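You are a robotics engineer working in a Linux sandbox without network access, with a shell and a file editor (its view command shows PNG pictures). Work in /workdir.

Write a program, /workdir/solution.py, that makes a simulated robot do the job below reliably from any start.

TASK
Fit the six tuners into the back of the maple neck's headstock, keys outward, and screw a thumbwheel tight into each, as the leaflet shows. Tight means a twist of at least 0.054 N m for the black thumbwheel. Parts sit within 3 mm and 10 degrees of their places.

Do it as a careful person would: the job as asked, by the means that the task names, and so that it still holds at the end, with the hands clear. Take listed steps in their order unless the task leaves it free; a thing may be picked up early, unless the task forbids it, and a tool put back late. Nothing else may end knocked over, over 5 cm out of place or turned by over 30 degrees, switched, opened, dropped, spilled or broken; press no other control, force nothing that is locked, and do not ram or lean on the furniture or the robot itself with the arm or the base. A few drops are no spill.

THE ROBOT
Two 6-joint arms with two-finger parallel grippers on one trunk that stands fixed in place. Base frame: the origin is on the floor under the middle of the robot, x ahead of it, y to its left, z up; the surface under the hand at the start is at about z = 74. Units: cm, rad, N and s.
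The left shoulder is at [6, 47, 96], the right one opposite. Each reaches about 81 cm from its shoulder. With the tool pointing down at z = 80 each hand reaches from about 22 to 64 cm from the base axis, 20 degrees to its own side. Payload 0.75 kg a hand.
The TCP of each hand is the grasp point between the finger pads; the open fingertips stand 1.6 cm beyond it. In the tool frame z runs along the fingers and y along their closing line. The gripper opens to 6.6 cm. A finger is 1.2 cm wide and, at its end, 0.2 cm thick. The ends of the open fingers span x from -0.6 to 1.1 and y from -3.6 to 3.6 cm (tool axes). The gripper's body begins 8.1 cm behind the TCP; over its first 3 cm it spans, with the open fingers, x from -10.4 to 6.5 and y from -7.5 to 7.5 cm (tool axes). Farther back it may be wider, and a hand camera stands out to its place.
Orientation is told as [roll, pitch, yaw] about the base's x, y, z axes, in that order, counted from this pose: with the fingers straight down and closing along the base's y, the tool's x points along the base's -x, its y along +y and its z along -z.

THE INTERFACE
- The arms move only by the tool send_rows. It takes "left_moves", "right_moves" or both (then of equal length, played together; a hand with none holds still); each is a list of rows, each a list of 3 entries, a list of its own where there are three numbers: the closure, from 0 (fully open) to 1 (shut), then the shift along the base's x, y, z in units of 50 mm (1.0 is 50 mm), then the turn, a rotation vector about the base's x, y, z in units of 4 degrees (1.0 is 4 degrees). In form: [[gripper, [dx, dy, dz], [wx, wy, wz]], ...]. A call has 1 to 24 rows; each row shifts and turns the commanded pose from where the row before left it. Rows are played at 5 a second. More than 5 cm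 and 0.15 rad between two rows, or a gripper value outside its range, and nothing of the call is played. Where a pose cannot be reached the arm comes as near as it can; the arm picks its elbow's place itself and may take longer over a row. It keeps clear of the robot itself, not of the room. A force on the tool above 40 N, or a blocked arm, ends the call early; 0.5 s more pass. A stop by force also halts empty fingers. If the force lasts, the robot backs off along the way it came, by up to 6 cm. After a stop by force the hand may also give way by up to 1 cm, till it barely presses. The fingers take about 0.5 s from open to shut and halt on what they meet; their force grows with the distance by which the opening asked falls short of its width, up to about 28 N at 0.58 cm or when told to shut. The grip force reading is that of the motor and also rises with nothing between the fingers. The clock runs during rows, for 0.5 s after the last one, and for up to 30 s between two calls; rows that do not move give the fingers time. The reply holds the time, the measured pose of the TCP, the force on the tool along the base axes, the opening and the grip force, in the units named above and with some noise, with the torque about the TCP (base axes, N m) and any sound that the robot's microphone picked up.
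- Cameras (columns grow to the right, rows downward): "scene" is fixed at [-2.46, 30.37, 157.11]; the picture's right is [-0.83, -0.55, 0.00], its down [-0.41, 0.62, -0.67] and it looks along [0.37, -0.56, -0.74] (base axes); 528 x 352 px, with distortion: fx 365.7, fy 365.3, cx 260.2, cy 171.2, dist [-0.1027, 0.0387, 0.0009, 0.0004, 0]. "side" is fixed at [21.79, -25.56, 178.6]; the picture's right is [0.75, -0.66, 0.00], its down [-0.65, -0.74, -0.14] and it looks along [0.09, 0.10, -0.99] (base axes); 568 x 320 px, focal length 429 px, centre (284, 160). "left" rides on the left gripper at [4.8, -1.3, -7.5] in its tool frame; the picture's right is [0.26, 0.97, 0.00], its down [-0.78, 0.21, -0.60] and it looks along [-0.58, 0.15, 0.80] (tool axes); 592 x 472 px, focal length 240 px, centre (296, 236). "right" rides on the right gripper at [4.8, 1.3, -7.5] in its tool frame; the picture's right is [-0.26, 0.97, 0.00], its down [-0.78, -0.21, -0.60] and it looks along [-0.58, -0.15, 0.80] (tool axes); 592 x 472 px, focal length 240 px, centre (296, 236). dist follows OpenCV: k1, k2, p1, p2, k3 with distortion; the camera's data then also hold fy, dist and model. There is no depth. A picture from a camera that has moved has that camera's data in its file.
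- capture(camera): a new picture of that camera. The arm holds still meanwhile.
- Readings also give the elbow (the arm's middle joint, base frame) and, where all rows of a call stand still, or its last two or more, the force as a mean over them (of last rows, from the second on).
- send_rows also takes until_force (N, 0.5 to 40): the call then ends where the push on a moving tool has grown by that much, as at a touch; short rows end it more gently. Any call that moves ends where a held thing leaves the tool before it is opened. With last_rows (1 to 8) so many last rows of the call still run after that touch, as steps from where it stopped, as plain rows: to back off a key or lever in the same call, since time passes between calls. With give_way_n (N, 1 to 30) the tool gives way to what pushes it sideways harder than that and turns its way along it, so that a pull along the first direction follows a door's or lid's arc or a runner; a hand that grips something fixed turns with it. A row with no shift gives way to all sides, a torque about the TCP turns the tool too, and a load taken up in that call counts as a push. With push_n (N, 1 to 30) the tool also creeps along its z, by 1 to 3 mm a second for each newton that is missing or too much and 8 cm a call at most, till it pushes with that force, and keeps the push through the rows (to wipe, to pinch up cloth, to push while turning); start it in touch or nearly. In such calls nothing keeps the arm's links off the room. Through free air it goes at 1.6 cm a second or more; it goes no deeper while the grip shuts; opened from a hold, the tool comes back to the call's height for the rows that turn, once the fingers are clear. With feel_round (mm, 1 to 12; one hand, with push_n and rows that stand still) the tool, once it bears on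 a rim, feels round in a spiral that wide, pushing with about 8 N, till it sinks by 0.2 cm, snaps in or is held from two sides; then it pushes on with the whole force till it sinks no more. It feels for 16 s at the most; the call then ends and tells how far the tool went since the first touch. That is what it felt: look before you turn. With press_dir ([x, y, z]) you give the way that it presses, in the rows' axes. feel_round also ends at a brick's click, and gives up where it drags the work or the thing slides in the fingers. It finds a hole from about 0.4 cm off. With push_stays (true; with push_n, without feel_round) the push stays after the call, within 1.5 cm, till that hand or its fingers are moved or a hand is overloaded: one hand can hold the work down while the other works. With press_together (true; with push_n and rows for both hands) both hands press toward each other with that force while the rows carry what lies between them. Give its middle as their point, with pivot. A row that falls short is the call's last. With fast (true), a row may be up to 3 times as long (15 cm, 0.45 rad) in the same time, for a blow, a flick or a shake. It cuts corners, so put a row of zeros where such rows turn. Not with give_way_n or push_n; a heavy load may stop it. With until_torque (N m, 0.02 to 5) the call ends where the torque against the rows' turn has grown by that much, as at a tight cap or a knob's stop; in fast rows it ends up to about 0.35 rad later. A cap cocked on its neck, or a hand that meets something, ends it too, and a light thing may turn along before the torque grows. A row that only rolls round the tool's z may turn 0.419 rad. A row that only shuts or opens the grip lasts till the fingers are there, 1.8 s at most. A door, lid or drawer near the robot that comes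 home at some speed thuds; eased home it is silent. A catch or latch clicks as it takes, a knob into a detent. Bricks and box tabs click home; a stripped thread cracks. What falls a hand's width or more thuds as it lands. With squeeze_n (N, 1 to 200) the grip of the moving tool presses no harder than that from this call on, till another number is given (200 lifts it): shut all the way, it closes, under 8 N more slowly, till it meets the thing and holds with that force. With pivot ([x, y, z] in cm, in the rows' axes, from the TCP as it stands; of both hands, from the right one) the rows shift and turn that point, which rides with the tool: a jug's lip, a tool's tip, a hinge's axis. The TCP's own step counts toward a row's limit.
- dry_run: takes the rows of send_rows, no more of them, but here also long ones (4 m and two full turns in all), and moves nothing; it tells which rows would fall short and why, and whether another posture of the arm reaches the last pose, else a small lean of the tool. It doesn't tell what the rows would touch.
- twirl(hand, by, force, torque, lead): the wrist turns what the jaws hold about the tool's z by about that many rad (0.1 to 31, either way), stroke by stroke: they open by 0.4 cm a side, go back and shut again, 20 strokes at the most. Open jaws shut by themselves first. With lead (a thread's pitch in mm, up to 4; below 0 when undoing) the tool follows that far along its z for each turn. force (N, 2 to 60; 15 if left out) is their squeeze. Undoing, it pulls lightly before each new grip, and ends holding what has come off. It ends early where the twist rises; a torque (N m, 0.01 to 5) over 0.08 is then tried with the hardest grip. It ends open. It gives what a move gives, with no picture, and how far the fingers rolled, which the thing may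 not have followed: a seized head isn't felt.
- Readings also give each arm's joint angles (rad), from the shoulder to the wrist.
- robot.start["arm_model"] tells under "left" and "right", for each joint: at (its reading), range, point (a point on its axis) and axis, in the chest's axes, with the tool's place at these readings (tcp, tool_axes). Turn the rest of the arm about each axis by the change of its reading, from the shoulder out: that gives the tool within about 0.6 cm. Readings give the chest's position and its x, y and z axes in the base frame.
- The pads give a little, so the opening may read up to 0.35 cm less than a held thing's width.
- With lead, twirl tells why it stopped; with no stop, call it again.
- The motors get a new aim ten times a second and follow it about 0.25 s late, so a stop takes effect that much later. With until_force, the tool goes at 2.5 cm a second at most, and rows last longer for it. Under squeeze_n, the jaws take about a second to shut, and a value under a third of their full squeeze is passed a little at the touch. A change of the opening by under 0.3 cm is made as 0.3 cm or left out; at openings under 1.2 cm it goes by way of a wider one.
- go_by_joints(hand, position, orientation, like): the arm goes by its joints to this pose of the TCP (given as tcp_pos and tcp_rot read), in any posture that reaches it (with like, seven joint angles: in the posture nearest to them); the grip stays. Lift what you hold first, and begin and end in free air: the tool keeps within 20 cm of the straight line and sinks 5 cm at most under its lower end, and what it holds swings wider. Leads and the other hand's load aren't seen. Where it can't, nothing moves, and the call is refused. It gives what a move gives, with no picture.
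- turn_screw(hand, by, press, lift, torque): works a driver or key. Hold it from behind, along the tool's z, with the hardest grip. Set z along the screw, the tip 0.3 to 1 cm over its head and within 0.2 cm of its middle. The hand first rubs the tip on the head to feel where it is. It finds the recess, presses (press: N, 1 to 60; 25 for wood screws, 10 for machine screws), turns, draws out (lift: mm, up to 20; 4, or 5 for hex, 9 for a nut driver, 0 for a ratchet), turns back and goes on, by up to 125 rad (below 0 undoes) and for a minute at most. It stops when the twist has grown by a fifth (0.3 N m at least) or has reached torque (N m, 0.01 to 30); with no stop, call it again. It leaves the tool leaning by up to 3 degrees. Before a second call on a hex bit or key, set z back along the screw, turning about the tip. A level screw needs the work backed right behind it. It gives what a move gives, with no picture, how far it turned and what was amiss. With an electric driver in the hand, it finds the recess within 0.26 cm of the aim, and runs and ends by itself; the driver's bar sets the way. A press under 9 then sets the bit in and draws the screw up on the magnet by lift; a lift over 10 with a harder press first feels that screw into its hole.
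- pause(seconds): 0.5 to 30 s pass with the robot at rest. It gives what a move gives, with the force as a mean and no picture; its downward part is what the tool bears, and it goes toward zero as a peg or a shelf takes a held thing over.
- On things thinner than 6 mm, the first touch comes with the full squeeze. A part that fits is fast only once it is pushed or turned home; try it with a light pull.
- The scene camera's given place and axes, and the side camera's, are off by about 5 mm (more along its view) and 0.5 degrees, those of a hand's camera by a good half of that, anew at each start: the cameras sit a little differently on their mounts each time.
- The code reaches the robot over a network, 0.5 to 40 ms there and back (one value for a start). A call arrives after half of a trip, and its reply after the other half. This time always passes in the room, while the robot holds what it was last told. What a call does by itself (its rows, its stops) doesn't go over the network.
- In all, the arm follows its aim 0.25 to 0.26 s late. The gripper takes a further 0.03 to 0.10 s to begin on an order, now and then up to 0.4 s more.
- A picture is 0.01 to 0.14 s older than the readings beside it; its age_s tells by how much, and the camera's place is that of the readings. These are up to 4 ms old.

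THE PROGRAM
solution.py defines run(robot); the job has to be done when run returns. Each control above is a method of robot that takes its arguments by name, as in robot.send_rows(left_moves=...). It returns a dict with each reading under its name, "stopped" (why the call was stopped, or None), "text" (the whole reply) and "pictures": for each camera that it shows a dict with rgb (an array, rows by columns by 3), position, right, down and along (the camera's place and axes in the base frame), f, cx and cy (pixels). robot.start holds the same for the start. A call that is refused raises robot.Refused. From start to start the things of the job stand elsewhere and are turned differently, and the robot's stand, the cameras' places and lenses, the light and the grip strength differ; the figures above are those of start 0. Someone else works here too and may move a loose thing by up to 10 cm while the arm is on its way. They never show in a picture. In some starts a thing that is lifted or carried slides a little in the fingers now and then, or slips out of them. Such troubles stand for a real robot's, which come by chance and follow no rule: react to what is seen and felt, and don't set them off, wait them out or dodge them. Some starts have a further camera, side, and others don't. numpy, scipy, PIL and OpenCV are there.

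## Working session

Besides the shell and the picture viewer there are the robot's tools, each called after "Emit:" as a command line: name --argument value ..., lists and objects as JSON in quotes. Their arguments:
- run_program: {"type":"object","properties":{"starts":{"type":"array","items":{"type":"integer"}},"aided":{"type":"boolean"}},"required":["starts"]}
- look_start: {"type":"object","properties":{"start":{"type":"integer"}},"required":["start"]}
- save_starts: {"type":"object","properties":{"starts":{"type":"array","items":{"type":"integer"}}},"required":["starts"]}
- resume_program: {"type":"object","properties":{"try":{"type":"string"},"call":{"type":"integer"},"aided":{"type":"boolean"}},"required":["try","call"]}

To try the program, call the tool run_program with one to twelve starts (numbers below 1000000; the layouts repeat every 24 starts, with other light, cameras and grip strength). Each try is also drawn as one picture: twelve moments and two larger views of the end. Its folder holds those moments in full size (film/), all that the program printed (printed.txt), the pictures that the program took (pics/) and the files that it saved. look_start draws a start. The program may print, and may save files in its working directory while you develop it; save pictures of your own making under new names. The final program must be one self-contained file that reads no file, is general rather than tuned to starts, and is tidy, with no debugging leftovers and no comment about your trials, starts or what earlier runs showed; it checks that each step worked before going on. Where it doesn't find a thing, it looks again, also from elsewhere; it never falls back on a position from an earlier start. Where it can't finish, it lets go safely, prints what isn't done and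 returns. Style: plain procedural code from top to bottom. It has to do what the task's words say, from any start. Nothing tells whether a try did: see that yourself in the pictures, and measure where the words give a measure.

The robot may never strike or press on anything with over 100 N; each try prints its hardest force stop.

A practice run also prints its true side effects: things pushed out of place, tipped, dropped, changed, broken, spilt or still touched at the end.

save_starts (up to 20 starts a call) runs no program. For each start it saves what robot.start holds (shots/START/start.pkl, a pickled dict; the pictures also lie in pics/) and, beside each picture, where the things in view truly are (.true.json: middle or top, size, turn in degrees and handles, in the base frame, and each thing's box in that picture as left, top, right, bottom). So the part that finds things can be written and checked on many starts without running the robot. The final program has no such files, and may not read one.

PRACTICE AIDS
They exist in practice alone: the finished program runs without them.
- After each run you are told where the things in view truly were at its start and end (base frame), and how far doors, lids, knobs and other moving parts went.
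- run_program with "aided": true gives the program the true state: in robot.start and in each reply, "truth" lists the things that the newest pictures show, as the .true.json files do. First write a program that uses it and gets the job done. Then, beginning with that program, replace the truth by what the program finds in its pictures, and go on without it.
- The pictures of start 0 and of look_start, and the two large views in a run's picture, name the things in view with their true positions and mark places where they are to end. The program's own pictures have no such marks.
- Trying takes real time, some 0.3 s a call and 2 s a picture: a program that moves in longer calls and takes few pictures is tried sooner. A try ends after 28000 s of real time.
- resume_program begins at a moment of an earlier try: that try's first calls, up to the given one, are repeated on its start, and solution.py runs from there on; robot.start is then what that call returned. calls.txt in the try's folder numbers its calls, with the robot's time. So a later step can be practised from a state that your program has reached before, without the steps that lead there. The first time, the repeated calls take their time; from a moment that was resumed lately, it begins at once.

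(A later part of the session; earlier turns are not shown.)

```bash
cd /workdir; cat src/a_head.py src/b_arm.py
```

```text
"""Fit six tuners into a guitar headstock and screw a thumbwheel tight into each.

The right arm does the work, leaning its hand where the headstock lies beyond its
upright reach. Everything is found with the right hand's camera. Lengths are in cm.
"""
from types import SimpleNamespace

import cv2
import numpy as np
from scipy import ndimage
from scipy.optimize import least_squares
from scipy.spatial.transform import Rotation

UP = np.array([0.0, 0.0, 1.0])
TOOL_DOWN = np.diag([-1.0, 1.0, -1.0])

# The arm: links, joint limits, and the lever from each joint to the fingertips.
ELBOW_OFFSET, UPPER_ARM, FOREARM, HAND = 5.955, 30.0, 30.0, 19.97
REACH = 60.2
JOINT_MIN = np.array([-2.9, -1.7, 0.1, -2.95, -1.75, -2.95])
JOINT_MAX = np.array([2.9, 1.22, 3.0, 2.95, 2.1, 2.95])
JOINT_LEVER = np.array([60, 60, 35, 12, 21, 3])

# The hand. Its poses are those of the pinch point, just inside the fingertips.
PINCH = np.array([0.3, 0.0, 1.2])
FULL_OPENING = 6.6
# Sections of a finger in the tool frame: z, least x, greatest x, thickness.
FINGER = np.array([[1.62, -0.19, 0.79, 0.4], [-0.9, -1.12, 1.3, 1.46], [-3.2, -2.0, 1.95, 2.0],
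                   [-4.4, -2.45, 3.0, 2.1], [-6.2, -2.8, 3.0, 2.1]])
# Grids of x, y and z that outline the rest: rail, camera (twice), rear bracket (twice) and motor.
HAND_BODY = (((-2.3, 2.5), np.linspace(-7.5, 7.5, 7), (-8.1,)), ((5.7,), (0.3, 2.3), (-7.4,)),
             ((6.5,), (0.3, 2.3), (-8.5,)), ((-10.4,), (-3, -1, 1, 3), (-9.8,)),
             ((-12,), (-3, -1, 1, 3), (-12.3,)), ((-4, 3.3), (-3, 0, 3), (-10.5, -14, -18)))

# The headstock, in its own frame: x across, y toward the tip, z up from its back.
TABLE_Z = 74.0
FACE_Z = TABLE_Z + 4.6
POST_HOLES = np.array([[2.7 * side, 4.0 * k, 0] for side in (1, -1) for k in (-1, 0, 1)])
PIN_HOLES = POST_HOLES + np.outer(np.sign(POST_HOLES[:, 0]), [0.8, 0, 0]) + [0, 1.05, 0]
ALL_HOLES = np.vstack([POST_HOLES, PIN_HOLES])
HOLE_RADII = np.repeat([0.493, 0.17], 6)
WALL_Y = -56
# Boxes in the same frame, as middle, half size and the level of the top: the table, the headstock,
# the neck, its cradle's board and two pairs of cheeks, the leaflet, the next bench's tools and the wall.
FIXTURES = (((0, 0), (99, 99), TABLE_Z), ((0, 0.8), (4.4, 8.8), FACE_Z), ((0, -33), (2.7, 25), FACE_Z + 0.3),
            ((0, -24), (4.4, 33), TABLE_Z + 1), ((0, -16.7), (4, 1.8), TABLE_Z + 3.8),
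            ((0, -53), (4.5, 3), TABLE_Z + 3.8), ((34, 0), (20, 60), 105), ((0, 39), (60, 20), FACE_Z + 1.5),
            ((0, WALL_Y - 20), (99, 20), 200))
STAND_X, STAND_Z = 19, 84.5

# The blocks that the parts come in: half length and width, and the level of the top.
BLOCKS = (((8.25, 4), TABLE_Z + 3.2), ((6.6, 4), TABLE_Z + 1.6))
KINDS = ["treble", "bass", "wheel"]
COUNTS = {"treble": 3, "bass": 3, "wheel": 6}
# The leaflet's order, far side first; on each side the hole farthest from the arm comes first.
ORDER = (2, 1, 0, 5, 4, 3)

# Heights of a thumbwheel's middle over its tuner's seat: the stem entered, and screwed home.
WHEEL_ENTERED, WHEEL_HOME = 1.7, 1.4
# Its thread is three turns long; fingers that turn on past the stop slip at over twice the twist asked for.
NEAR_STOP, PAST_STOP = 2.4, 3.7

# Choosing grips: the most lean in degrees, how much wider than a part the fingers open.
MOST_LEAN = 67
TAKE_GAP, RELEASE_GAP, STROKE_GAP = 1.2, 0.7, 1.1
STOPOVER_COST = 3
PUSH_LENGTH = 5
PRESS_SLANT = 0.25
# Where to aim at a hole, try after try: outward and sideways from its middle.
AIMS = ((0, 0), (-0.15, 0), (-0.25, -0.12), (0, 0.15))
MOST_SETBACKS = 14
SQUEEZE = {"treble": 200, "bass": 200, "wheel": 18}

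# Views of one place, as swing from the arm's own heading, lean and distance.
CALIBRATION_VIEWS = ((0, 0, 13), (-40, 20, 13), (-42, 45, 14), (0, 45, 14), (45, 45, 14), (40, 15, 14), (0, 25, 20))
CLOSE_VIEWS = ((42, 25, 13), (0, -5, 13), (-42, 25, 13))


# ---------------------------------------------------------------- geometry

def turn(vector):
    return cv2.Rodrigues(np.asarray(vector, float))[0]


def turn_vector(rot):
    return Rotation.from_matrix(rot).as_rotvec()


def angle_between(rot, other):
    return np.linalg.norm(turn_vector(rot @ other.T))


def about_y(angle):
    return turn([0, angle, 0])


def about_z(angle):
    return turn([0, 0, angle])


def unit(vectors):
    return vectors / np.linalg.norm(vectors, axis=-1, keepdims=True)


def leaning(heading, lean, flipped=False):
    """Tool axes that lean toward a heading (degrees), the camera underneath unless flipped."""
    rot = about_z(np.radians(heading)) @ about_y(-np.radians(lean)) @ TOOL_DOWN
    return rot @ about_z(np.pi) if flipped else rot


def finger_sections(opening):
    """The corners of both fingers, section by section, about the pinch point."""
    return np.array([[[[x, side * (opening / 2 + y), z] for x, y in ((a, 0), (a, thick), (b, thick), (b, 0))]
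                      for z, a, b, thick in FINGER] for side in (-1, 1)]) - PINCH


def hand_points():
    """Points on the shut hand about the pinch point, and which way along y each goes as it opens."""
    sections = finger_sections(0)
    rings = [sections[:, k] + share * (sections[:, k + 1] - sections[:, k])
             for k, count in enumerate((6, 3, 1, 1)) for share in np.arange(count) / count]
    fingers = np.concatenate(rings, 1)
    body = np.array([[x, y, z] for xs, ys, zs in HAND_BODY for x in xs for y in ys for z in zs]) - PINCH
    return np.vstack([*fingers, body]), np.repeat([-1, 1, 0], [fingers.shape[1]] * 2 + [len(body)])


HAND_POINTS, HAND_SIDES = hand_points()


# ---------------------------------------------------------------- the arm

def forward(arm, q):
    """The pinch point, the tool axes and the Jacobian at these joint angles."""
    rot, point = np.eye(3), arm.shoulder
    axes, points = [], []
    links = ([0, 0, 0], [ELBOW_OFFSET, 0, UPPER_ARM], [0, 0, FOREARM], [0, 0, 0], [0, 0, HAND], PINCH)
    for angle, axis, link in zip(q, (2, 1, 1, 2, 1, 2), links):
        axes.append(rot[:, axis])
        points.append(point)
        rot = rot @ (about_z(angle) if axis == 2 else about_y(angle))
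        point = point + rot @ link
    return point, rot, np.vstack([np.cross(axes, point - np.array(points)).T, np.transpose(axes)])


def inverse(arm, point, rot, roll=0.0):
    """The joint angles for one pose or many, and the distance from shoulder to wrist.

    The elbow is up; of the wrist's two ways, it takes that with the forearm's roll nearer the given one.
    """
    wrist = point - rot @ (PINCH + HAND * UP) - arm.shoulder
    span, upper = np.linalg.norm(wrist, axis=-1), np.hypot(ELBOW_OFFSET, UPPER_ARM)
    crook = np.arctan2(ELBOW_OFFSET, UPPER_ARM)
    bend = np.arccos(np.clip((span ** 2 - upper ** 2 - FOREARM ** 2) / (2 * upper * FOREARM), -1, 1))
    rise = np.arctan2(FOREARM * np.sin(bend), upper + FOREARM * np.cos(bend))
    swing, pitch = np.arctan2(wrist[..., 1], wrist[..., 0]), np.arccos(wrist[..., 2] / span) - rise + bend
    forearm = Rotation.from_euler("ZY", np.stack([swing, pitch], -1).reshape(-1, 2)).as_matrix()
    m = np.swapaxes(forearm.reshape(rot.shape), -1, -2) @ rot
    way = np.where(m[..., 0, 2] * np.cos(roll) + m[..., 1, 2] * np.sin(roll) < 0, -1, 1)
    q = [swing, pitch - bend - crook, bend + crook, np.arctan2(way * m[..., 1, 2], way * m[..., 0, 2]),
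         way * np.arccos(np.clip(m[..., 2, 2], -1, 1)), np.arctan2(way * m[..., 2, 1], -way * m[..., 2, 0])]
    return np.stack(q, -1), span


def joint_path(arm, poses, roll):
    """The joint readings at which the hand truly has these poses, one after the other."""
    path = []
    for point, rot in poses:
        q = inverse(arm, point, rot, roll)[0]
        path.append(q - arm.joint_error)
        roll = q[3]
    return path


def room(arm, point, rot):
    """Roughly how many cm a pose lies within the arm's reach and its joints' limits, and off a straight wrist."""
    q, span = inverse(arm, point, rot)
    spare = np.minimum(q - arm.joint_error - JOINT_MIN, JOINT_MAX - q + arm.joint_error) * [20, 15, 20, 10, 10, 10]
    return np.min([REACH - span, spare.min(-1), 12 * (np.abs(q[..., 4]) - 0.08)], axis=0)


def note_reading(arm, reading):
    rot = Rotation.from_euler("xyz", reading["right_tcp_rot"]).as_matrix() @ TOOL_DOWN
    arm.reading = reading
    arm.q = inverse(arm, reading["right_tcp_pos"] + rot @ PINCH, rot, reading["right_joint angles"][4])[0]
    arm.point, arm.rot, arm.jacobian = forward(arm, arm.q + arm.joint_error)
    arm.opening = reading["right_gripper_width"]


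def tcp_pose(arm, q):
    point, rot, _ = forward(arm, q)
    return point - rot @ PINCH, rot


def softness(q):
    """Where each joint's aim lies from the joint at rest, and how far from there it starts to follow."""
    out = ELBOW_OFFSET * np.cos(q[1]) + UPPER_ARM * np.sin(q[1]) + FOREARM * np.sin(q[1] + q[2])
    return np.array([0, 2 - 0.56 * out, -6, 0, -1.5, 0]) / 1000, np.array([2.2, 5 + 0.32 * out, 3, 2, 2.5, 2.5]) / 1000


def go_by_joints(arm, q):
    """Go to nearby joint angles. This sets the commanded pose afresh, which rows only ever shift."""
    aim = q + softness(q)[0]
    position, rot = tcp_pose(arm, aim)
    orientation = Rotation.from_matrix(rot @ TOOL_DOWN).as_euler("xyz")
    try:
        note_reading(arm, arm.robot.go_by_joints(hand="right", position=position.tolist(), orientation=orientation.tolist(),
                                                 like=np.insert(aim, 2, 0).tolist()))
    except arm.robot.Refused:
        return False
    arm.aim, arm.way, arm.doubt = aim, np.zeros(6), 0
    return True


def play(arm, aims, opening=None, **options):
    """Send joint aims as rows, with one opening or one for each. False if the robot stopped."""
    if opening is None:
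        opening = arm.asked_opening
    position, rot = tcp_pose(arm, arm.aim)
    rows = []
    for aim, width in zip(aims, np.broadcast_to(opening, len(aims))):
        next_position, next_rot = tcp_pose(arm, aim)
        shift, spin = next_position - position, turn_vector(next_rot @ rot.T)
        count = int(max(np.linalg.norm(shift) / 4.9, np.linalg.norm(spin) / 0.147)) + 1
        row = [float(1 - width / FULL_OPENING), (shift / count / 5).tolist(),
               (spin / count / np.radians(4)).tolist()]
        rows += [row] * count
        position, rot = next_position, next_rot
    arm.asked_opening = width
    for first in range(0, len(rows), 24):
        try:
            note_reading(arm, arm.robot.send_rows(right_moves=rows[first:first + 24], **options))
        except arm.robot.Refused:
            arm.doubt = 1
            return False
        arm.doubt += 0.025
        if arm.reading["stopped"] or "commanded pose" in arm.reading["text"]:
            arm.aim, arm.way, arm.doubt = arm.q + softness(arm.q)[0], np.zeros(6), 1
            return False
    arm.aim = inverse(arm, position + rot @ PINCH, rot, arm.q[3])[0]
    if np.linalg.norm(tcp_pose(arm, arm.q)[0] - position) > 4:
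        arm.doubt = 1
        return False
    return True


def led(arm, path):
    """Aims that take up each joint's friction, lead it along a path, and then ease the shoulder."""
    aims, last, lead = [], arm.q, arm.aim - arm.q
    for q in path:
        sag, play_ = softness(q)
        moving = np.clip(np.abs(q - last) / 0.002, 0, 1)
        arm.way = np.where(moving > 0.5, np.sign(q - last), arm.way)
        before, lead = lead, lead + moving * (sag + play_ * np.sign(q - last) - lead)
        aims += [last + lead] * int(abs(lead[1] - before[1]) > 0.01 > abs(q[1] - last[1]) / 4) + [q + lead]
        last = q
    eased = aims[-1].copy()
    eased[1] = last[1] + sag[1]
    return aims + [aims[-1], eased]


def straight(arm, point, rot, step):
    spin = turn_vector(rot @ arm.rot.T)
    count = int(max(np.linalg.norm(point - arm.point) / step, np.linalg.norm(spin) / 0.12)) + 1
    return joint_path(arm, [(arm.point + share * (point - arm.point), turn(share * spin) @ arm.rot)
                            for share in np.arange(1, count + 1) / count], arm.q[3])


def glide(arm, point, rot=None, step=0.5):
    """A short straight move."""
    return play(arm, led(arm, straight(arm, point, arm.rot if rot is None else rot, step)))


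def travel(arm, point, rot, opening=None):
    """Go to a pose by way of the free air above the parts. False if the arm didn't get there."""
    floor = FACE_Z + (3.8 if arm.held is None else 7)
    if arm.doubt >= 1:
        if arm.point[2] < floor - 0.5:
            glide(arm, np.r_[arm.point[:2], floor + 0.5], step=1.5)
        go_by_joints(arm, arm.q)
    begin, end = (np.r_[p[:2], max(p[2], floor)] for p in (arm.point, point))
    path = straight(arm, begin, arm.rot, 1.5) if begin[2] > arm.point[2] else []
    kept = len(path)
    descent = joint_path(arm, [(p, rot) for p in np.linspace(point, end, int(np.ceil((end - point)[2] / 1.5)) + 1)], 0)
    first, last = path[-1] if path else arm.q, descent[-1]
    count = int(np.max(np.abs(last - first) / [0.07, 0.08, 0.14, 0.2, 0.13, 0.2])) + 2
    crossing = first[4] * last[4] < 0
    for share in np.arange(1, count + 1) / count:
        q = first + share * (last - first)
        here, axes, _ = forward(arm, q + arm.joint_error)
        dip = max(floor - here[2], FACE_Z + 3 - here[2] - (HAND_POINTS @ axes[2]).min(), 0)
        q = q - [0, dip / 45 * (share < 1), 0, 0, 0, 0]
        if not crossing or q[4] * np.sign(first[4]) > 0.08:
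            path.append(q)
        elif q[4] * np.sign(last[4]) > 0.08 or share == 1:
            if (path and not play(arm, led(arm, path))) or not go_by_joints(arm, q):
                return False
            path, kept, crossing = [q], 0, False
    aims = led(arm, path + descent[-2::-1])
    openings = [arm.asked_opening if k <= kept or opening is None else opening for k in range(len(aims))]
    return play(arm, aims, openings) and np.linalg.norm(point - arm.point) < 1.5


def nudge(arm, point, rot):
    """A fine step. The shoulder has the most friction, so it rests where the others can do the work."""
    weight = np.array([1, 1, 1, 3, 3, 3])
    jacobian = arm.jacobian * weight[:, None] * [1, 0, 1, 1, 1, 1]
    error = np.r_[point - arm.point, turn_vector(rot @ arm.rot.T)] * weight
    step = np.linalg.solve(jacobian.T @ jacobian + 0.3 * np.eye(6), jacobian.T @ error)
    if np.linalg.norm(error - jacobian @ step) > 0.08:
        return glide(arm, point, rot)
    sag, play_ = softness(arm.q)
    way = np.sign(step) * (np.abs(step) * JOINT_LEVER > 0.02)
    lead = arm.aim - arm.q + play_ * (way - arm.way) * np.abs(way) * 0.75
    lead[1] = arm.aim[1] - arm.q[1]
    arm.way = np.where(way == 0, arm.way, way)
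    return play(arm, [arm.q + lead + 0.9 * step * np.abs(way)] * 2)


def settle(arm, point, rot, across=0.08, upright=0.15):
    """Nudge until the hand is within these distances of a place. False if the robot stopped."""
    for _ in range(8):
        error = point - arm.point
        if np.linalg.norm(error[:2]) < across and abs(error[2]) < upright:
            break
        if not nudge(arm, point, rot):
            return False
    return True


def move_to(arm, point, rot, across=0.08, upright=0.15):
    """Glide to a pose and settle there. False if something is in the way."""
    return (glide(arm, point, rot) and np.linalg.norm(point - arm.point) < 1
            and settle(arm, point, rot, across, upright) and np.linalg.norm(point - arm.point) < 0.35 + upright)


def rise(arm, height):
    return glide(arm, arm.point + height * UP, step=0.7)


def relax(arm):
    """Stop pressing, so that the hand stays where it is when it opens."""
    arm.way = np.zeros(6)
    return go_by_joints(arm, arm.q) or play(arm, [arm.q + softness(arm.q)[0]] * 2)


def grip(arm, opening, **options):
    return play(arm, [arm.aim] * 2, opening, **options)


def take_arm(robot):
    """Park the left hand out of the way and take charge of the right arm."""
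    start = robot.start
    shoulder = np.add(start["arm_model"]["right"]["point"][1], np.round(start["chest position"], 1))
    arm = SimpleNamespace(robot=robot, shoulder=shoulder, joint_error=np.zeros(6), way=np.zeros(6),
                          asked_opening=FULL_OPENING, doubt=1, held=None, wall=-np.inf)
    note_reading(arm, start)
    arm.aim = arm.q
    picture = start["pictures"]["right"]
    axes = Rotation.from_matrix(np.transpose([picture["right"], picture["down"], picture["along"]])).as_matrix()
    arm.mount = arm.given_mount = ((picture["position"] - arm.point) @ arm.rot, arm.rot.T @ axes)
    shift = (np.array([28, 30, 108]) - start["left_tcp_pos"]) / 5
    count = int(np.linalg.norm(shift) / 0.9) + 1
    robot.send_rows(left_moves=[[0, (shift / count).tolist(), [0, 0, 0]]] * count)
    return arm
```

```bash
cd /workdir; cat src/c_cam.py src/d_parts.py
```

```text
# ---------------------------------------------------------------- the hand's camera

def place_view(arm, view):
    """Work out where the camera was, and which pixels the fingers leave free."""
    view.point, view.rot, _ = forward(arm, view.q + arm.joint_error)
    view.position, view.axes = view.point + view.rot @ arm.mount[0], view.rot @ arm.mount[1]
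    free = np.zeros(view.rgb.shape[:2], np.uint8)
    free[:360] = 1
    sections = finger_sections(view.opening)
    for piece in np.concatenate([sections[:, :-1], sections[:, 1:]], 2).reshape(-1, 8, 3):
        pixels = project(view, view.point + piece @ view.rot.T)
        cv2.fillConvexPoly(free, cv2.convexHull(np.int32(pixels.round())), 0)
    view.free = np.float32(cv2.erode(free, np.ones((5, 5), np.uint8), borderValue=0))


def snap(arm):
    picture = arm.robot.capture(camera="right")["pictures"]["right"]
    rgb = cv2.GaussianBlur(picture["rgb"].astype(np.float32), (0, 0), 0.6)
    view = SimpleNamespace(rgb=rgb, tone=np.log(rgb + 25), corners=None, q=arm.q, opening=arm.opening,
                           focal=picture["f"], centre=np.array([picture["cx"], picture["cy"]]) - 0.5)
    place_view(arm, view)
    return view


def project(view, points):
    local = (points - view.position) @ view.axes
    return local[..., :2] / np.maximum(local[..., 2:], 0.1) * view.focal + view.centre


def on_level(view, pixels, z):
    """Where the rays through pixels meet the level z."""
    flat = (np.asarray(pixels) - view.centre) / view.focal
    rays = np.concatenate([flat, np.ones(flat.shape[:-1] + (1,))], -1) @ view.axes.T
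    return view.position + rays * (z - view.position[2]) / np.minimum(rays[..., 2:], -1e-3)


def sample(image, pixels):
    """The image's values at pixels, interpolated."""
    flat = np.float32(pixels).reshape(-1, pixels.shape[-2], 2)
    values = cv2.remap(image, flat, None, cv2.INTER_LINEAR, borderMode=cv2.BORDER_REPLICATE)
    return values.reshape(pixels.shape[:-1] + image.shape[2:])


def bearing(arm, point):
    return np.degrees(np.arctan2(*(point - arm.shoulder)[1::-1]))


def viewing_pose(arm, target, distance, heading, lean):
    """The least leaning pose in reach that shows a target in the picture's free upper half."""
    for more in range(0, 80, 4):
        rot = leaning(heading, min(lean + more, 48))
        ray = rot @ arm.mount[1] @ unit(np.array([0, -0.45, 1]))
        point = target - rot @ arm.mount[0] - ray * (distance + max(lean + more - 48, 0) / 2)
        point = point + ray * max(FACE_Z + 3.8 - point[2], 0) / ray[2]
        if room(arm, point, rot) > 0:
            break
    return point, rot


def look_at(arm, target, distance, swing=0, lean=-5):
    """Take a picture of a place, from a heading that differs by swing from the arm's own."""
    for less in range(0, 90, 10):
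        point, rot = viewing_pose(arm, target, distance, bearing(arm, target) + swing - less, lean)
        if point[1] + (HAND_POINTS @ rot[1]).min() > arm.wall + 2:
            break
    travel(arm, point, rot, FULL_OPENING)
    return snap(arm)


def finger_edges(opening):
    """Points on the fingers' outlines in the tool frame, and the edges' directions there."""
    near = np.array([0.768, opening / 2 + 0.009, 1.612]) - PINCH
    far = np.array([-0.173, opening / 2 + 0.009, 1.623]) - PINCH
    outer = near + [0, 0.38, 0]
    edges = ((far, near, 8), (far + [-1.274, 0.36, -3.5], far, 16), (outer, outer + [0.51, 1.06, -2.5], 16))
    points, ways = [], []
    for side in (-1, 1):
        for a, b, count in edges:
            points.append((a + (b - a) * np.linspace(0.12, 0.88, count)[:, None]) * [1, side, 1])
            ways.append(np.tile((b - a) * [side, 1, side], (count, 1)))
    return np.vstack(points), np.vstack(ways)


def rising_edges(gray, pixels, normals, reach):
    """How far along each normal the steepest step from dark to light lies, and its strength."""
    steps = np.arange(-reach - 1.5, reach + 1.51, 0.25)
    values = sample(gray, pixels[:, None] + steps[:, None] * normals[:, None])
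    slope = ndimage.gaussian_filter1d(values, 2, axis=1, order=1)
    rows, best = np.arange(len(pixels)), slope[:, 6:-6].argmax(1) + 6
    a, b, c = (slope[rows, best + k] for k in (-1, 0, 1))
    offset = steps[best] + 0.25 * np.clip(0.5 * (a - c) / np.minimum(a - 2 * b + c, -1e-6), -1, 1)
    return offset, b / (values[rows, best] + 10)


def calibrate_mount(arm, views):
    """Find where the camera truly sits from the outlines of the fingers."""
    mount, axes = arm.mount
    for reach in (14, 8, 4, 2, 2):
        seen = []
        for view in views:
            eye = SimpleNamespace(position=mount, axes=axes, focal=view.focal, centre=view.centre)
            points, ways = finger_edges(view.opening)
            pixels = project(eye, points)
            normals = unit(project(eye, points + 0.01 * ways) - pixels)[:, ::-1] * [1, -1]
            offset, strength = rising_edges(view.rgb.mean(2), pixels, normals, reach)
            good = strength > 0.012
            seen.append((points[good], (pixels + offset[:, None] * normals)[good], normals[good]))
        points, pixels, normals = (np.vstack(part) for part in zip(*seen))

        def misfit(position):
            eye.position = position
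            return np.r_[((project(eye, points) - pixels) * normals).sum(1), position - arm.given_mount[0]]

        mount = least_squares(misfit, mount, loss="soft_l1", f_scale=0.4).x
    arm.mount = arm.finger_mount = (mount, axes)


# ---------------------------------------------------------------- the headstock

def hole_rims(view):
    """The rims of the dark round holes in light wood, as rings of pixels."""
    red = np.ascontiguousarray(view.rgb[..., 0])
    around = cv2.morphologyEx(red, cv2.MORPH_CLOSE, np.ones((45, 45), np.uint8))
    angles = np.linspace(0, 2 * np.pi, 24, endpoint=False)
    circle, steps = np.c_[np.cos(angles), np.sin(angles)], np.arange(-2.5, 3.6, 0.25)
    rims = []
    for share in (0.45, 0.6, 0.72):
        count, labels, stats, middles = cv2.connectedComponentsWithStats(np.uint8(red < share * around))
        for k in range(1, count):
            x, y, w, h, area = stats[k]
            if not 4 <= area <= 2500 or min(x, y, red.shape[1] - x - w, red.shape[0] - y - h) < 3:
                continue
            if any(np.linalg.norm(middles[k] - rim.mean(0)) < 3 + 0.3 * area ** 0.5 for rim in rims):
                continue
            spread = np.cov(np.nonzero(labels[y:y + h, x:x + w].T == k)) + np.eye(2) / 12
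            variance, axes = np.linalg.eigh(spread)
            radii = 2 * np.sqrt(variance)
            if area < 0.85 * np.pi * radii.prod() or radii[0] < 0.25 * radii[1]:
                continue
            ring, normals = middles[k] + (circle * radii) @ axes.T, unit((circle / radii) @ axes.T)
            colours = sample(view.rgb, ring[:, None] + steps[:, None] * normals[:, None])
            r, g, b = colours[:, -1].T
            if np.mean((r > 1.15 * g) & (r > 1.5 * b)) < 0.9:
                continue
            rim = []
            for pixel, normal, values in zip(ring, normals, colours[..., 0]):
                half = (values.min() + values[-3:].mean()) / 2
                dark = np.nonzero(values < half)[0]
                if len(dark) and dark[-1] < len(steps) - 1:
                    j = dark[-1]
                    rim.append(pixel + normal * np.interp(half, values[j:j + 2], steps[j:j + 2]))
            if len(rim) > 20:
                rims.append(np.array(rim))
    return rims


def circle_through(points):
    """Middle and radius of the level circle nearest to points."""
    flat = points[:, :2]
    a, b, c = np.linalg.lstsq(np.c_[2 * flat, np.ones(len(flat))], (flat ** 2).sum(1), rcond=None)[0]
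    return np.array([a, b, np.sqrt(max(c + a * a + b * b, 0))])


def camera_over_headstock(view):
    """The camera's pose in the headstock's frame, from its pattern of holes; None if not seen."""
    rims = hole_rims(view)
    if len(rims) < 7:
        return None
    circles = np.array([circle_through(on_level(view, rim, FACE_Z)) for rim in rims])
    alike = np.abs(circles[:, 2:] / HOLE_RADII - 1) < 0.4
    guesses = []
    for yaw in np.radians(np.arange(-24, 25, 6)):
        pattern = (ALL_HOLES @ about_z(yaw).T)[:, :2]
        for k, j in zip(*np.nonzero(alike[:, :6])):
            origin = circles[k, :2] - pattern[j]
            gaps = np.linalg.norm(circles[:, None, :2] - origin - pattern, axis=2) + 9 * ~alike
            guesses.append((np.minimum(gaps.min(0), 1).sum(), yaw, origin, gaps))
    if not guesses:
        return None
    _, yaw, origin, gaps = min(guesses, key=lambda guess: guess[0])
    pairs = [(rims[gaps[:, j].argmin()], j) for j in range(12) if gaps[:, j].min() < 1]
    if len(pairs) < 7 or sum(j < 6 for _, j in pairs) < 5:
        return None
    position, axes = (view.position - np.r_[origin, FACE_Z]) @ about_z(yaw), about_z(-yaw) @ view.axes
    eye = SimpleNamespace(focal=view.focal, centre=view.centre)

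    def misfit(change):
        eye.position, eye.axes = position + change[:3], turn(change[3:]) @ axes
        return np.ravel([(circle_through(on_level(eye, rim, 0)) - np.r_[ALL_HOLES[j, :2], HOLE_RADII[j]])
                         * [1, 1, 0.3] * view.focal / np.linalg.norm(ALL_HOLES[j] - position) for rim, j in pairs])

    fit = least_squares(misfit, np.zeros(6), loss="soft_l1", f_scale=0.2)
    return (eye.position, eye.axes) if np.std(misfit(fit.x)) < 0.25 else None


def calibrate(arm, sightings):
    """Fit the joints' errors and the camera's tilt so that all sightings of the headstock agree.

    Returns the headstock's pose.
    """
    mount, axes = arm.finger_mount

    def misfit(x):
        errors = [x[:6] / 0.05, x[6:9] / 0.005, x[9:12] / 0.03, x[14:] / 0.01]
        for view, (position, rot) in sightings:
            point, tool, _ = forward(arm, view.q + x[:6])
            tool = tool @ turn(x[6:9])
            seen = np.r_[x[12:14], FACE_Z] + about_z(x[14]) @ position
            errors += [(point + tool @ (mount + x[9:12]) - seen) / 0.05,
                       turn_vector(tool @ axes @ (about_z(x[14]) @ rot).T) / 0.003]
        return np.concatenate(errors)

    view, (position, _) = sightings[0]
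    guess = np.r_[np.zeros(12), (view.position - position)[:2], 0]
    x = least_squares(misfit, guess, loss="soft_l1", f_scale=2).x
    arm.joint_error = x[:6]
    arm.mount = (turn(x[6:9]) @ (mount + x[9:12]), turn(x[6:9]) @ axes)
    arm.wall = x[13] + WALL_Y
    note_reading(arm, arm.reading)
    return SimpleNamespace(point=np.r_[x[12:14], FACE_Z], rot=about_z(x[14]))


# ---------------------------------------------------------------- the parts' shapes

def cone(*rings, middle=(0, 0)):
    """Corner points of a round piece along z, from pairs of radius and height."""
    angles = np.linspace(0, 2 * np.pi, 24, endpoint=False)
    return np.vstack([np.c_[middle[0] + r * np.cos(angles), middle[1] + r * np.sin(angles), np.full(24, z)]
                      for r, z in rings])


def rounded_box(low, high, radius):
    ways = np.array([way for way in np.ndindex(5, 5, 5) if way != (2, 2, 2)]) - 2.0
    ways = ways[(ways != 0).all(1) | (np.abs(ways).max(1) == 2)]
    corners = [np.where(ways + tie > 0, np.subtract(high, radius), np.add(low, radius))
               for tie in np.array(list(np.ndindex(2, 2, 2))) - 0.5]
    return np.unique(np.vstack([corner + radius * unit(ways) for corner in corners]), axis=0)


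def tuner_pieces(side):
    """Key, drum, gear box, collar, shaft, bushing, post and pin. The origin is the middle of the
    face that rests on the wood; z points to the dome, and y to the key on the treble side."""
    pieces = [rounded_box([-1.84, 2.3, 0.13], [-0.02, 3.9, 0.83], 0.32),
              cone((0.94, 0), (0.94, 1.02), (0.37, 1.4)),
              rounded_box([-1.32, -0.72, 0], [-0.6, 1.45, 0.92], 0.1),
              cone((0.37, 1.45), (0.37, 1.7), middle=(-0.93, 0.48))[:, [0, 2, 1]],
              cone((0.19, 1.7), (0.19, 2.3), middle=(-0.93, 0.48))[:, [0, 2, 1]],
              cone((0.47, 0), (0.47, -0.87)),
              cone((0.26, 0), (0.26, -2.55)),
              cone((0.12, 0), (0.12, -0.37), middle=(-1.03, 0.82))]
    return [piece * [1, side, 1] for piece in pieces]


PIECES = {"treble": tuner_pieces(1), "bass": tuner_pieces(-1),
          "wheel": [cone((0.93, 0.14), (0.93, 0.75), (0.85, 0.8)), cone((0.19, 0.14), (0.19, -0.8))]}
# The directions of their own that point upward when parts lie loose.
TUNER_RESTS = [(0.987, 0.163, 0), (0.92, 0.115, 0.39), (-0.965, -0.26, 0), (-0.93, -0.28, 0.25),
               (0.07, -0.13, -0.99), (0.5, 0.045, -0.865), (-0.49, -0.21, -0.84), (0.35, 0.935, 0),
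               (0, -0.63, 0.78)]
# Height and tilt of a tuner that hangs in a hole on its pin or its bushing.
TUNER_HUNG = [(0.55, 0.3), (0.9, 0)]
RESTS = {"treble": TUNER_RESTS, "bass": TUNER_RESTS, "wheel": [(0, 0, 1), (1, 0, 0), (0.76, 0, 0.65), (0, 0, -1)]}
STOPOVER_RESTS = {"treble": TUNER_RESTS[0:3:2], "bass": TUNER_RESTS[0:3:2], "wheel": RESTS["wheel"][1:3]}


def new_part(kind, point, rot, sunk=False, score=0.0):
    """A part at a pose; a sunk one has its post or stem hidden in a hole."""
    return SimpleNamespace(kind=kind, point=np.array(point, float), rot=rot, sunk=sunk, score=score, hole=None)


def shown_pieces(part):
    return PIECES[part.kind][:(1 if part.kind == "wheel" else 5) if part.sunk else None]


def middle_of(part):
    return part.point + part.rot @ [0, 0, 0.45]


def resting(kind, up, level):
    """A part that lies on a level with this direction of its own upward."""
    up = unit(np.multiply(up, [1, -1 if kind == "bass" else 1, 1.0]))
    rot = Rotation.align_vectors([UP], [up])[0].as_matrix()
    return new_part(kind, [0, 0, level - (np.vstack(PIECES[kind]) @ up).min()], rot)


def across(along):
    """Two axes square to a direction, and that direction, as columns."""
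    along = unit(along)
    right = unit(np.cross(along, np.eye(3)[np.abs(along).argmin()]))
    return np.transpose([right, np.cross(along, right), along])


def outline(pieces, eye, spacing):
    """Points on the outline of convex pieces as seen from an eye, and their outward normals."""
    axes = across(-eye)

    def flat(points):
        local = (points - eye) @ axes
        return local[:, :2] / local[:, 2:] * np.linalg.norm(eye)

    hulls, points, normals, owners = [], [], [], []
    for k, piece in enumerate(pieces):
        corners = piece[cv2.convexHull(np.float32(flat(piece)), returnPoints=False)[:, 0]]
        corners = np.vstack([corners, corners[:1]])
        hulls.append(flat(corners))
        lengths = np.r_[0, np.cumsum(np.linalg.norm(np.diff(hulls[k], axis=0), axis=1))]
        marks = np.arange(spacing / 2, lengths[-1], spacing)
        edge = np.searchsorted(lengths, marks) - 1
        ways = corners[edge + 1] - corners[edge]
        points.append(corners[edge] + ways * ((marks - lengths[edge]) / np.diff(lengths)[edge])[:, None])
        normals.append(unit(np.cross(ways, points[k] - eye)))
        owners += [k] * len(marks)
    points, normals, owners = np.vstack(points), np.vstack(normals), np.array(owners)
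    beside, free = flat(points + 0.12 * normals), np.ones(len(points), bool)
    for k, hull in enumerate(hulls):
        ways, gaps = np.diff(hull, axis=0), beside[:, None] - hull[:-1]
        free &= (owners == k) | (ways[:, 0] * gaps[..., 1] < ways[:, 1] * gaps[..., 0]).any(1)
    return points[free], normals[free]
```

```bash
cd /workdir; cat src/e_find.py
```

```text
# ---------------------------------------------------------------- finding parts in pictures

EYES = Rotation.random(400, random_state=0).apply(UP)
OUTLINES = {}


def rough_outlines(part):
    """Outlines of 48 points each, as seen from all of the directions in EYES."""
    if (part.kind, part.sunk) not in OUTLINES:
        rings = [np.hstack(outline(shown_pieces(part), 20 * eye, 0.08)) for eye in EYES]
        OUTLINES[part.kind, part.sunk] = np.array(
            [ring[np.linspace(0, len(ring) - 1, 48).astype(int)] for ring in rings])
    return OUTLINES[part.kind, part.sunk]


def sees(view, points):
    near = np.linalg.norm(points - view.position, axis=-1) < 36
    return near & (sample(view.free, project(view, points)) > 0.9)


def edge_patch(view, middle):
    """For 16 directions, where near a place an edge has a calm background beyond it; 10 px a cm."""
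    axes = across(middle - view.position)
    grid = np.dstack(np.meshgrid(*2 * [np.arange(-140, 140) / 20 + 0.025]))
    pixels = project(view, middle + grid @ axes[:, :2].T)
    tone = cv2.resize(sample(view.tone, pixels), (140, 140), interpolation=cv2.INTER_AREA)
    free = sample(view.free, pixels[::2, ::2]) > 0.9
    dx, dy = cv2.Sobel(tone, -1, 1, 0) / 8, cv2.Sobel(tone, -1, 0, 1) / 8
    xx, xy, yy = (dx * dx).sum(2), (dx * dy).sum(2), (dy * dy).sum(2)
    busy = cv2.blur(np.sqrt(xx + yy), (3, 3))
    maps = []
    for angle in np.arange(16) * np.pi / 8:
        c, s = float(np.cos(angle)), float(np.sin(angle))
        square = np.maximum(c * c * xx + 2 * c * s * xy + s * s * yy, 0)
        beyond = cv2.warpAffine(busy, np.array([[1, 0, -3.5 * c], [0, 1, -3.5 * s]]), (140, 140), borderValue=1)
        edge = np.sqrt(square) / (np.sqrt(square) + 0.07 + 1.5 * beyond) * (square / (xx + yy + 1e-9)) ** 4
        edge = cv2.GaussianBlur(cv2.dilate(edge * free, np.ones((3, 3), np.uint8)), (0, 0), 0.8)
        maps.append(np.where(free, edge, 0.25))
    return axes, np.float32(maps)


def search(views, spot, guesses, span):
    """Slide and turn each guess about a spot to where it fits roughly best; the best come first."""
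    steps = np.arange(-span, span + 0.01, 0.25)
    shifts = np.array([[x, y, 0] for x in steps for y in steps])
    patches = [(view, *edge_patch(view, spot)) for view in views]
    found = []
    for guess in guesses:
        round_part = guess.kind == "wheel" and abs(guess.rot[2, 2]) > 0.99
        rots = np.array([about_z(yaw) @ guess.rot for yaw in np.radians(np.arange(1 if round_part else 36) * 10)])
        origins = np.c_[spot[:2] - (rots @ [0, 0, 0.45])[:, :2], np.full(len(rots), guess.point[2])]
        score = 0
        for view, axes, maps in patches:
            rings = rough_outlines(guess)[((view.position - spot) @ rots @ EYES.T).argmax(1)]
            local = (rings[..., :3] @ rots.transpose(0, 2, 1) + origins[:, None] - view.position) @ axes
            normals = rings[..., 3:] @ rots.transpose(0, 2, 1) @ axes
            pixels = local[..., :2] / local[..., 2:] * np.linalg.norm(spot - view.position) * 10 + 69.5
            way = np.round(np.arctan2(normals[..., 1], normals[..., 0]) * 8 / np.pi) % 16
            index = (way * 140 * 140 + pixels.round() @ [1, 140]).astype(np.int32)
            moves = ((shifts @ axes[:, :2] * 10).round() @ [1, 140]).astype(np.int32)
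            score = score + maps.take(index[..., None] + moves, mode="clip").mean(1) / len(views)
        k, j = np.unravel_index(score.argmax(), score.shape)
        found.append(new_part(guess.kind, origins[k] + shifts[j], rots[k], guess.sunk, score[k, j]))
    return sorted(found, key=lambda part: -part.score)


def nearest_edges(view, points, normals, reach):
    """How far along each normal a likely outline lies within reach, how likely it is, and if it shows."""
    slant = np.linalg.norm(project(view, points + 0.01 * normals) - project(view, points), axis=1) / 0.01 + 1e-3
    count = int(reach * np.median(slant) / 0.5) + 2
    steps = np.arange(-count - 4, count + 10) * 0.5 / slant[:, None]
    line = project(view, points[:, None] + steps[..., None] * normals[:, None])
    steep = 2 * np.linalg.norm(ndimage.gaussian_filter1d(sample(view.tone, line), 1, axis=1, order=1), axis=2)
    beyond = np.roll(ndimage.uniform_filter1d(steep, 5, axis=1), -7, axis=1)
    likely = steep / (steep + 0.04 + 1.5 * beyond) * (steep == ndimage.maximum_filter1d(steep, 5, axis=1))
    near = (likely * np.exp(-(steps / (reach + 0.5 / slant[:, None])) ** 2))[:, 4:-9]
    rows, best = np.arange(len(points)), near.argmax(1) + 4
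    a, b, c = (steep[rows, best + k] for k in (-1, 0, 1))
    offset = steps[rows, best] + np.clip(0.5 * (a - c) / np.minimum(a - 2 * b + c, -1e-6), -1, 1) * 0.5 / slant
    return offset, likely[rows, best], (sample(view.free, line[:, count + 2:count + 9:3]) > 0.9).all(1)


def fit_part(part, views, slack=(0.5, 0.5, 0.2, 0.1, 0.1, 0.2), axes=np.eye(3)):
    """Move a part till its outline lies on the views' edges.

    Slack is how far it may shift along and turn about the axes. The score is the share
    of the outline that edges bear out, less something for the slack used.
    """
    point, rot, change = part.point, part.rot, np.zeros(6)
    hold = (0.15 / np.array(slack)) ** 2
    for reach in (0.35, 0.25, 0.18, 0.12, 0.1):
        rows, offsets, weights = [], [], []
        for view in views:
            points, normals = outline(shown_pieces(part), (view.position - point) @ rot,
                                      0.1 if part.kind == "wheel" else 0.14)
            points, normals = points @ rot.T, normals @ rot.T
            offset, likely, shows = nearest_edges(view, point + points, normals, reach)
            rows.append(np.c_[normals @ axes, np.cross(points, normals) @ axes][shows])
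            offsets.append(offset[shows])
            weights.append(np.clip((likely[shows] - 0.2) / 0.35, 0, 1))
        rows, offsets, weights = np.vstack(rows), np.concatenate(offsets), np.concatenate(weights)
        step = np.zeros(6)
        for _ in range(4):
            weight = weights / (1 + ((offsets - rows @ step) / (0.5 * reach)) ** 2) ** 2
            step = np.linalg.solve(rows.T * weight @ rows + np.diag(hold), rows.T * weight @ offsets - hold * change)
        point, rot, change = point + axes @ step[:3], turn(axes @ step[3:]) @ rot, change + step
    score = (weights * np.exp(-((offsets - rows @ step) / 0.1) ** 2)).sum() / max(len(weights), 20)
    return new_part(part.kind, point, rot, part.sunk, score - 0.02 * np.linalg.norm(change / slack))


def cornerness(view):
    if view.corners is None:
        gray = view.tone.mean(2)
        dx, dy = cv2.Sobel(gray, -1, 1, 0) / 8, cv2.Sobel(gray, -1, 0, 1) / 8
        a, b, c = (cv2.GaussianBlur(product, (0, 0), 4) for product in (dx * dx, dx * dy, dy * dy))
        view.corners = np.sqrt(np.maximum((a + c) / 2 - np.hypot((a - c) / 2, b), 0))
    return view.corners


def mean_over(views, images, points):
    """The mean of the views' images at points, and the number of views that see each."""
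    seen = np.array([sees(view, points) for view in views])
    values = np.array([sample(image, project(view, points)) for view, image in zip(views, images)])
    return (values * seen).sum(0) / np.maximum(seen.sum(0), 1), seen.sum(0)


def busy_spots(views, points):
    """Those of a grid of points at which all views show fine detail, and how much."""
    mean, count = mean_over(views, [np.log(cornerness(view) + 0.005) for view in views], points)
    detail = ndimage.gaussian_filter(np.exp(mean) * (count > 1), 1.5)
    peaks = (detail == ndimage.maximum_filter(detail, 7)) & (detail > 0.018)
    return list(zip(points[peaks], detail[peaks]))


def woodiness(view):
    """1 where a pixel has the warm colour of wood, -1 where it has the mat's green, else nearly 0."""
    red, green, blue = np.log(view.rgb + 8).transpose(2, 0, 1)
    mat = (green - red > 0.15) & (view.free > 0)
    wood = red - blue > 0.5 + (np.median((red - blue)[mat]) if mat.any() else 0)
    return np.float32(np.where(wood, 1, np.where(mat, -1, -0.3)))


# ---------------------------------------------------------------- the bench

def prism(middle, top, half=(0, 0), yaw=0.0, radius=0.0):
    """An upright obstacle: a rectangle, widened by a radius, up to a height."""
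    return np.array([middle[0], middle[1], yaw, half[0], half[1], radius, top])


def beside(prisms, points):
    """The level distances from points (..., 3) to the prisms' sides, as (..., prisms)."""
    x, y, yaw, half_x, half_y, radius, _ = np.float32(prisms).T
    dx, dy = points[..., :1] - x, points[..., 1:2] - y
    u = np.abs(dx * np.cos(yaw) + dy * np.sin(yaw)) - half_x
    v = np.abs(dy * np.cos(yaw) - dx * np.sin(yaw)) - half_y
    return np.hypot(np.maximum(u, 0), np.maximum(v, 0)) + np.minimum(np.maximum(u, v), 0) - radius


def bench_grid(head, z):
    x, y = np.meshgrid(np.arange(-29.5, 11, 0.25), np.arange(-58, 21, 0.25), indexing="ij")
    return np.dstack([x + head.point[0], y + head.point[1], np.full(x.shape, z)])


def fixed_prisms(head):
    """What stands fixed round the headstock, and the robot's stand."""
    yaw = turn_vector(head.rot)[2]
    return [prism(head.point + head.rot @ [x, y, 0], top, half, yaw)
            for (x, y), half, top in FIXTURES] + [prism((0, 0), STAND_Z, (STAND_X, 99))]


def match_block(points, votes, half):
    """The place and yaw at which a rectangle matches a grid of votes best."""
    cells = np.dstack(np.meshgrid(*2 * [np.arange(-11, 11.1, 0.25)], indexing="ij"))
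    options = []
    for yaw in np.radians(np.arange(0, 180, 2)):
        gap = beside([prism((0, 0), 0, half, yaw)], cells)[..., 0]
        pattern = np.clip(-gap / 0.2, -1, 1) * np.clip(2 - np.abs(gap) * 1.5, 0.2 * (gap < 0), 1)
        match = cv2.filter2D(np.float32(votes), -1, pattern / np.abs(pattern).sum(), borderType=cv2.BORDER_CONSTANT)
        middle = points.reshape(-1, 3)[match.argmax()]
        options.append((match.max(), prism(middle, middle[2], half, yaw)))
    return max(options, key=lambda option: option[0])


def find_blocks(views, head):
    """The two wooden blocks that the parts came in, as prisms."""
    images, options = [woodiness(view) for view in views], []
    grids = [bench_grid(head, top) for _, top in BLOCKS]
    votes = [mean_over(views, images, points)[0] for points in grids]
    for order in ((0, 1), (1, 0)):
        total, blocks = 0, []
        for k in order:
            free = beside(blocks + fixed_prisms(head)[1:], grids[k]).min(-1) > 0.5
            match, block = match_block(grids[k], votes[k] * free, BLOCKS[k][0])
            total, blocks = total + match, blocks + [block] * int(match > 0.3)
        options.append((total, blocks))
    return max(options, key=lambda option: option[0])[1]


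def guesses_on(level, kinds):
    """The ways in which parts can lie on a level, or stand in a hole there."""
    guesses = [resting(kind, up, level) for kind in kinds for up in RESTS[kind]]
    if level > TABLE_Z:
        guesses += [new_part(kind, [0, 0, level], np.eye(3), sunk=True) for kind in kinds]
        guesses += [new_part(kind, [0, 0, level + height], turn([tilt * (1 if kind == "bass" else -1), 0, 0]), True)
                    for kind in kinds if kind != "wheel" for height, tilt in TUNER_HUNG]
    return guesses


def belief(part):
    """A fit's score, weighed: chrome outlines score lower, and wheels mostly stand upright."""
    return part.score + (0.12 if part.kind != "wheel" else 0.04 * (part.rot[2, 2] > 0.95))


def identify(views, spot, guesses, span=1.25):
    """The guess that the views bear out best near a spot."""
    views = sorted((view for view in views if sees(view, spot[None])[0]),
                   key=lambda view: np.linalg.norm(view.position - spot))[:4]
    if len(views) < 2:
        return new_part("wheel", spot, np.eye(3))
    rough = search(views, spot, guesses, span)
    tried = [part for part in rough if part.kind == "wheel"][:5] + [part for part in rough if part.kind != "wheel"][:5]
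    return max((fit_part(part, views) for part in tried if part.score > 0.25), key=belief, default=rough[0])


def part_prisms(part):
    prisms = []
    for piece in shown_pieces(part):
        points = part.point + piece @ part.rot.T
        middle, size, angle = cv2.minAreaRect(np.float32(points[:, :2]))
        radius = min(size) * (0.2 if len(piece) > 100 else 0.45)
        prisms.append(prism(middle, points[:, 2].max(), np.divide(size, 2) - radius, np.radians(angle), radius))
    return prisms


def overlap(part, other):
    middles = np.array([part.point + part.rot @ piece.mean(0) for piece in shown_pieces(part)[:2]])
    return beside(part_prisms(other), middles).min() < 0.35


def find_parts(views, bench):
    """The tuners and thumbwheels, not yet known, that the views show on the mat, the blocks and the headstock."""
    fixed, known, found = fixed_prisms(bench.head), bench.loose + fitted_parts(bench), []
    taken = fixed[2:] + [one for part in known for one in part_prisms(part)]
    kinds = [kind for kind in KINDS if still_loose(bench, kind)]
    for support in fixed[:2] + bench.blocks:
        for spot, detail in busy_spots(views, bench_grid(bench.head, support[-1] + 1)):
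            level = level_under(bench, spot, 0.5 if support[-1] > TABLE_Z else 0.2)
            if kinds and level == support[-1] and beside([support], spot) < 0.5 and beside(taken, spot).min() > 0.3:
                found.append(identify(views, spot, guesses_on(level, kinds if detail > 0.05 else ["wheel"])))
    parts = []
    for part in sorted(found, key=belief, reverse=True):
        if belief(part) > 0.56 and not any(overlap(part, other) for other in parts + known):
            parts.append(part)
    return parts


def note_parts(views, bench):
    """Add what the views show to the loose parts, and forget doubtful ones beyond the number that there are."""
    parts, bench.loose = sorted(bench.loose + find_parts(views, bench), key=belief, reverse=True), []
    for kind in KINDS:
        count = still_loose(bench, kind)
        bench.loose += [part for k, part in enumerate(part for part in parts if part.kind == kind)
                        if k < count or (count and belief(part) > 0.7)]


def still_loose(bench, kind):
    return COUNTS[kind] - sum(part.kind == kind for part in fitted_parts(bench))


def level_under(bench, point, margin=0):
    """The top of what a part would rest on there."""
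    supports = np.array(fixed_prisms(bench.head)[:2] + bench.blocks)
    return supports[beside(supports, point) < margin, -1].max()


def fitted_parts(bench):
    return [part for part in bench.tuners + bench.wheels if part is not None]


def obstacles(bench, *but):
    parts = [part for part in bench.loose + fitted_parts(bench) if not any(part is other for other in but)]
    return np.array(fixed_prisms(bench.head) + bench.blocks + [one for part in parts for one in part_prisms(part)])
```

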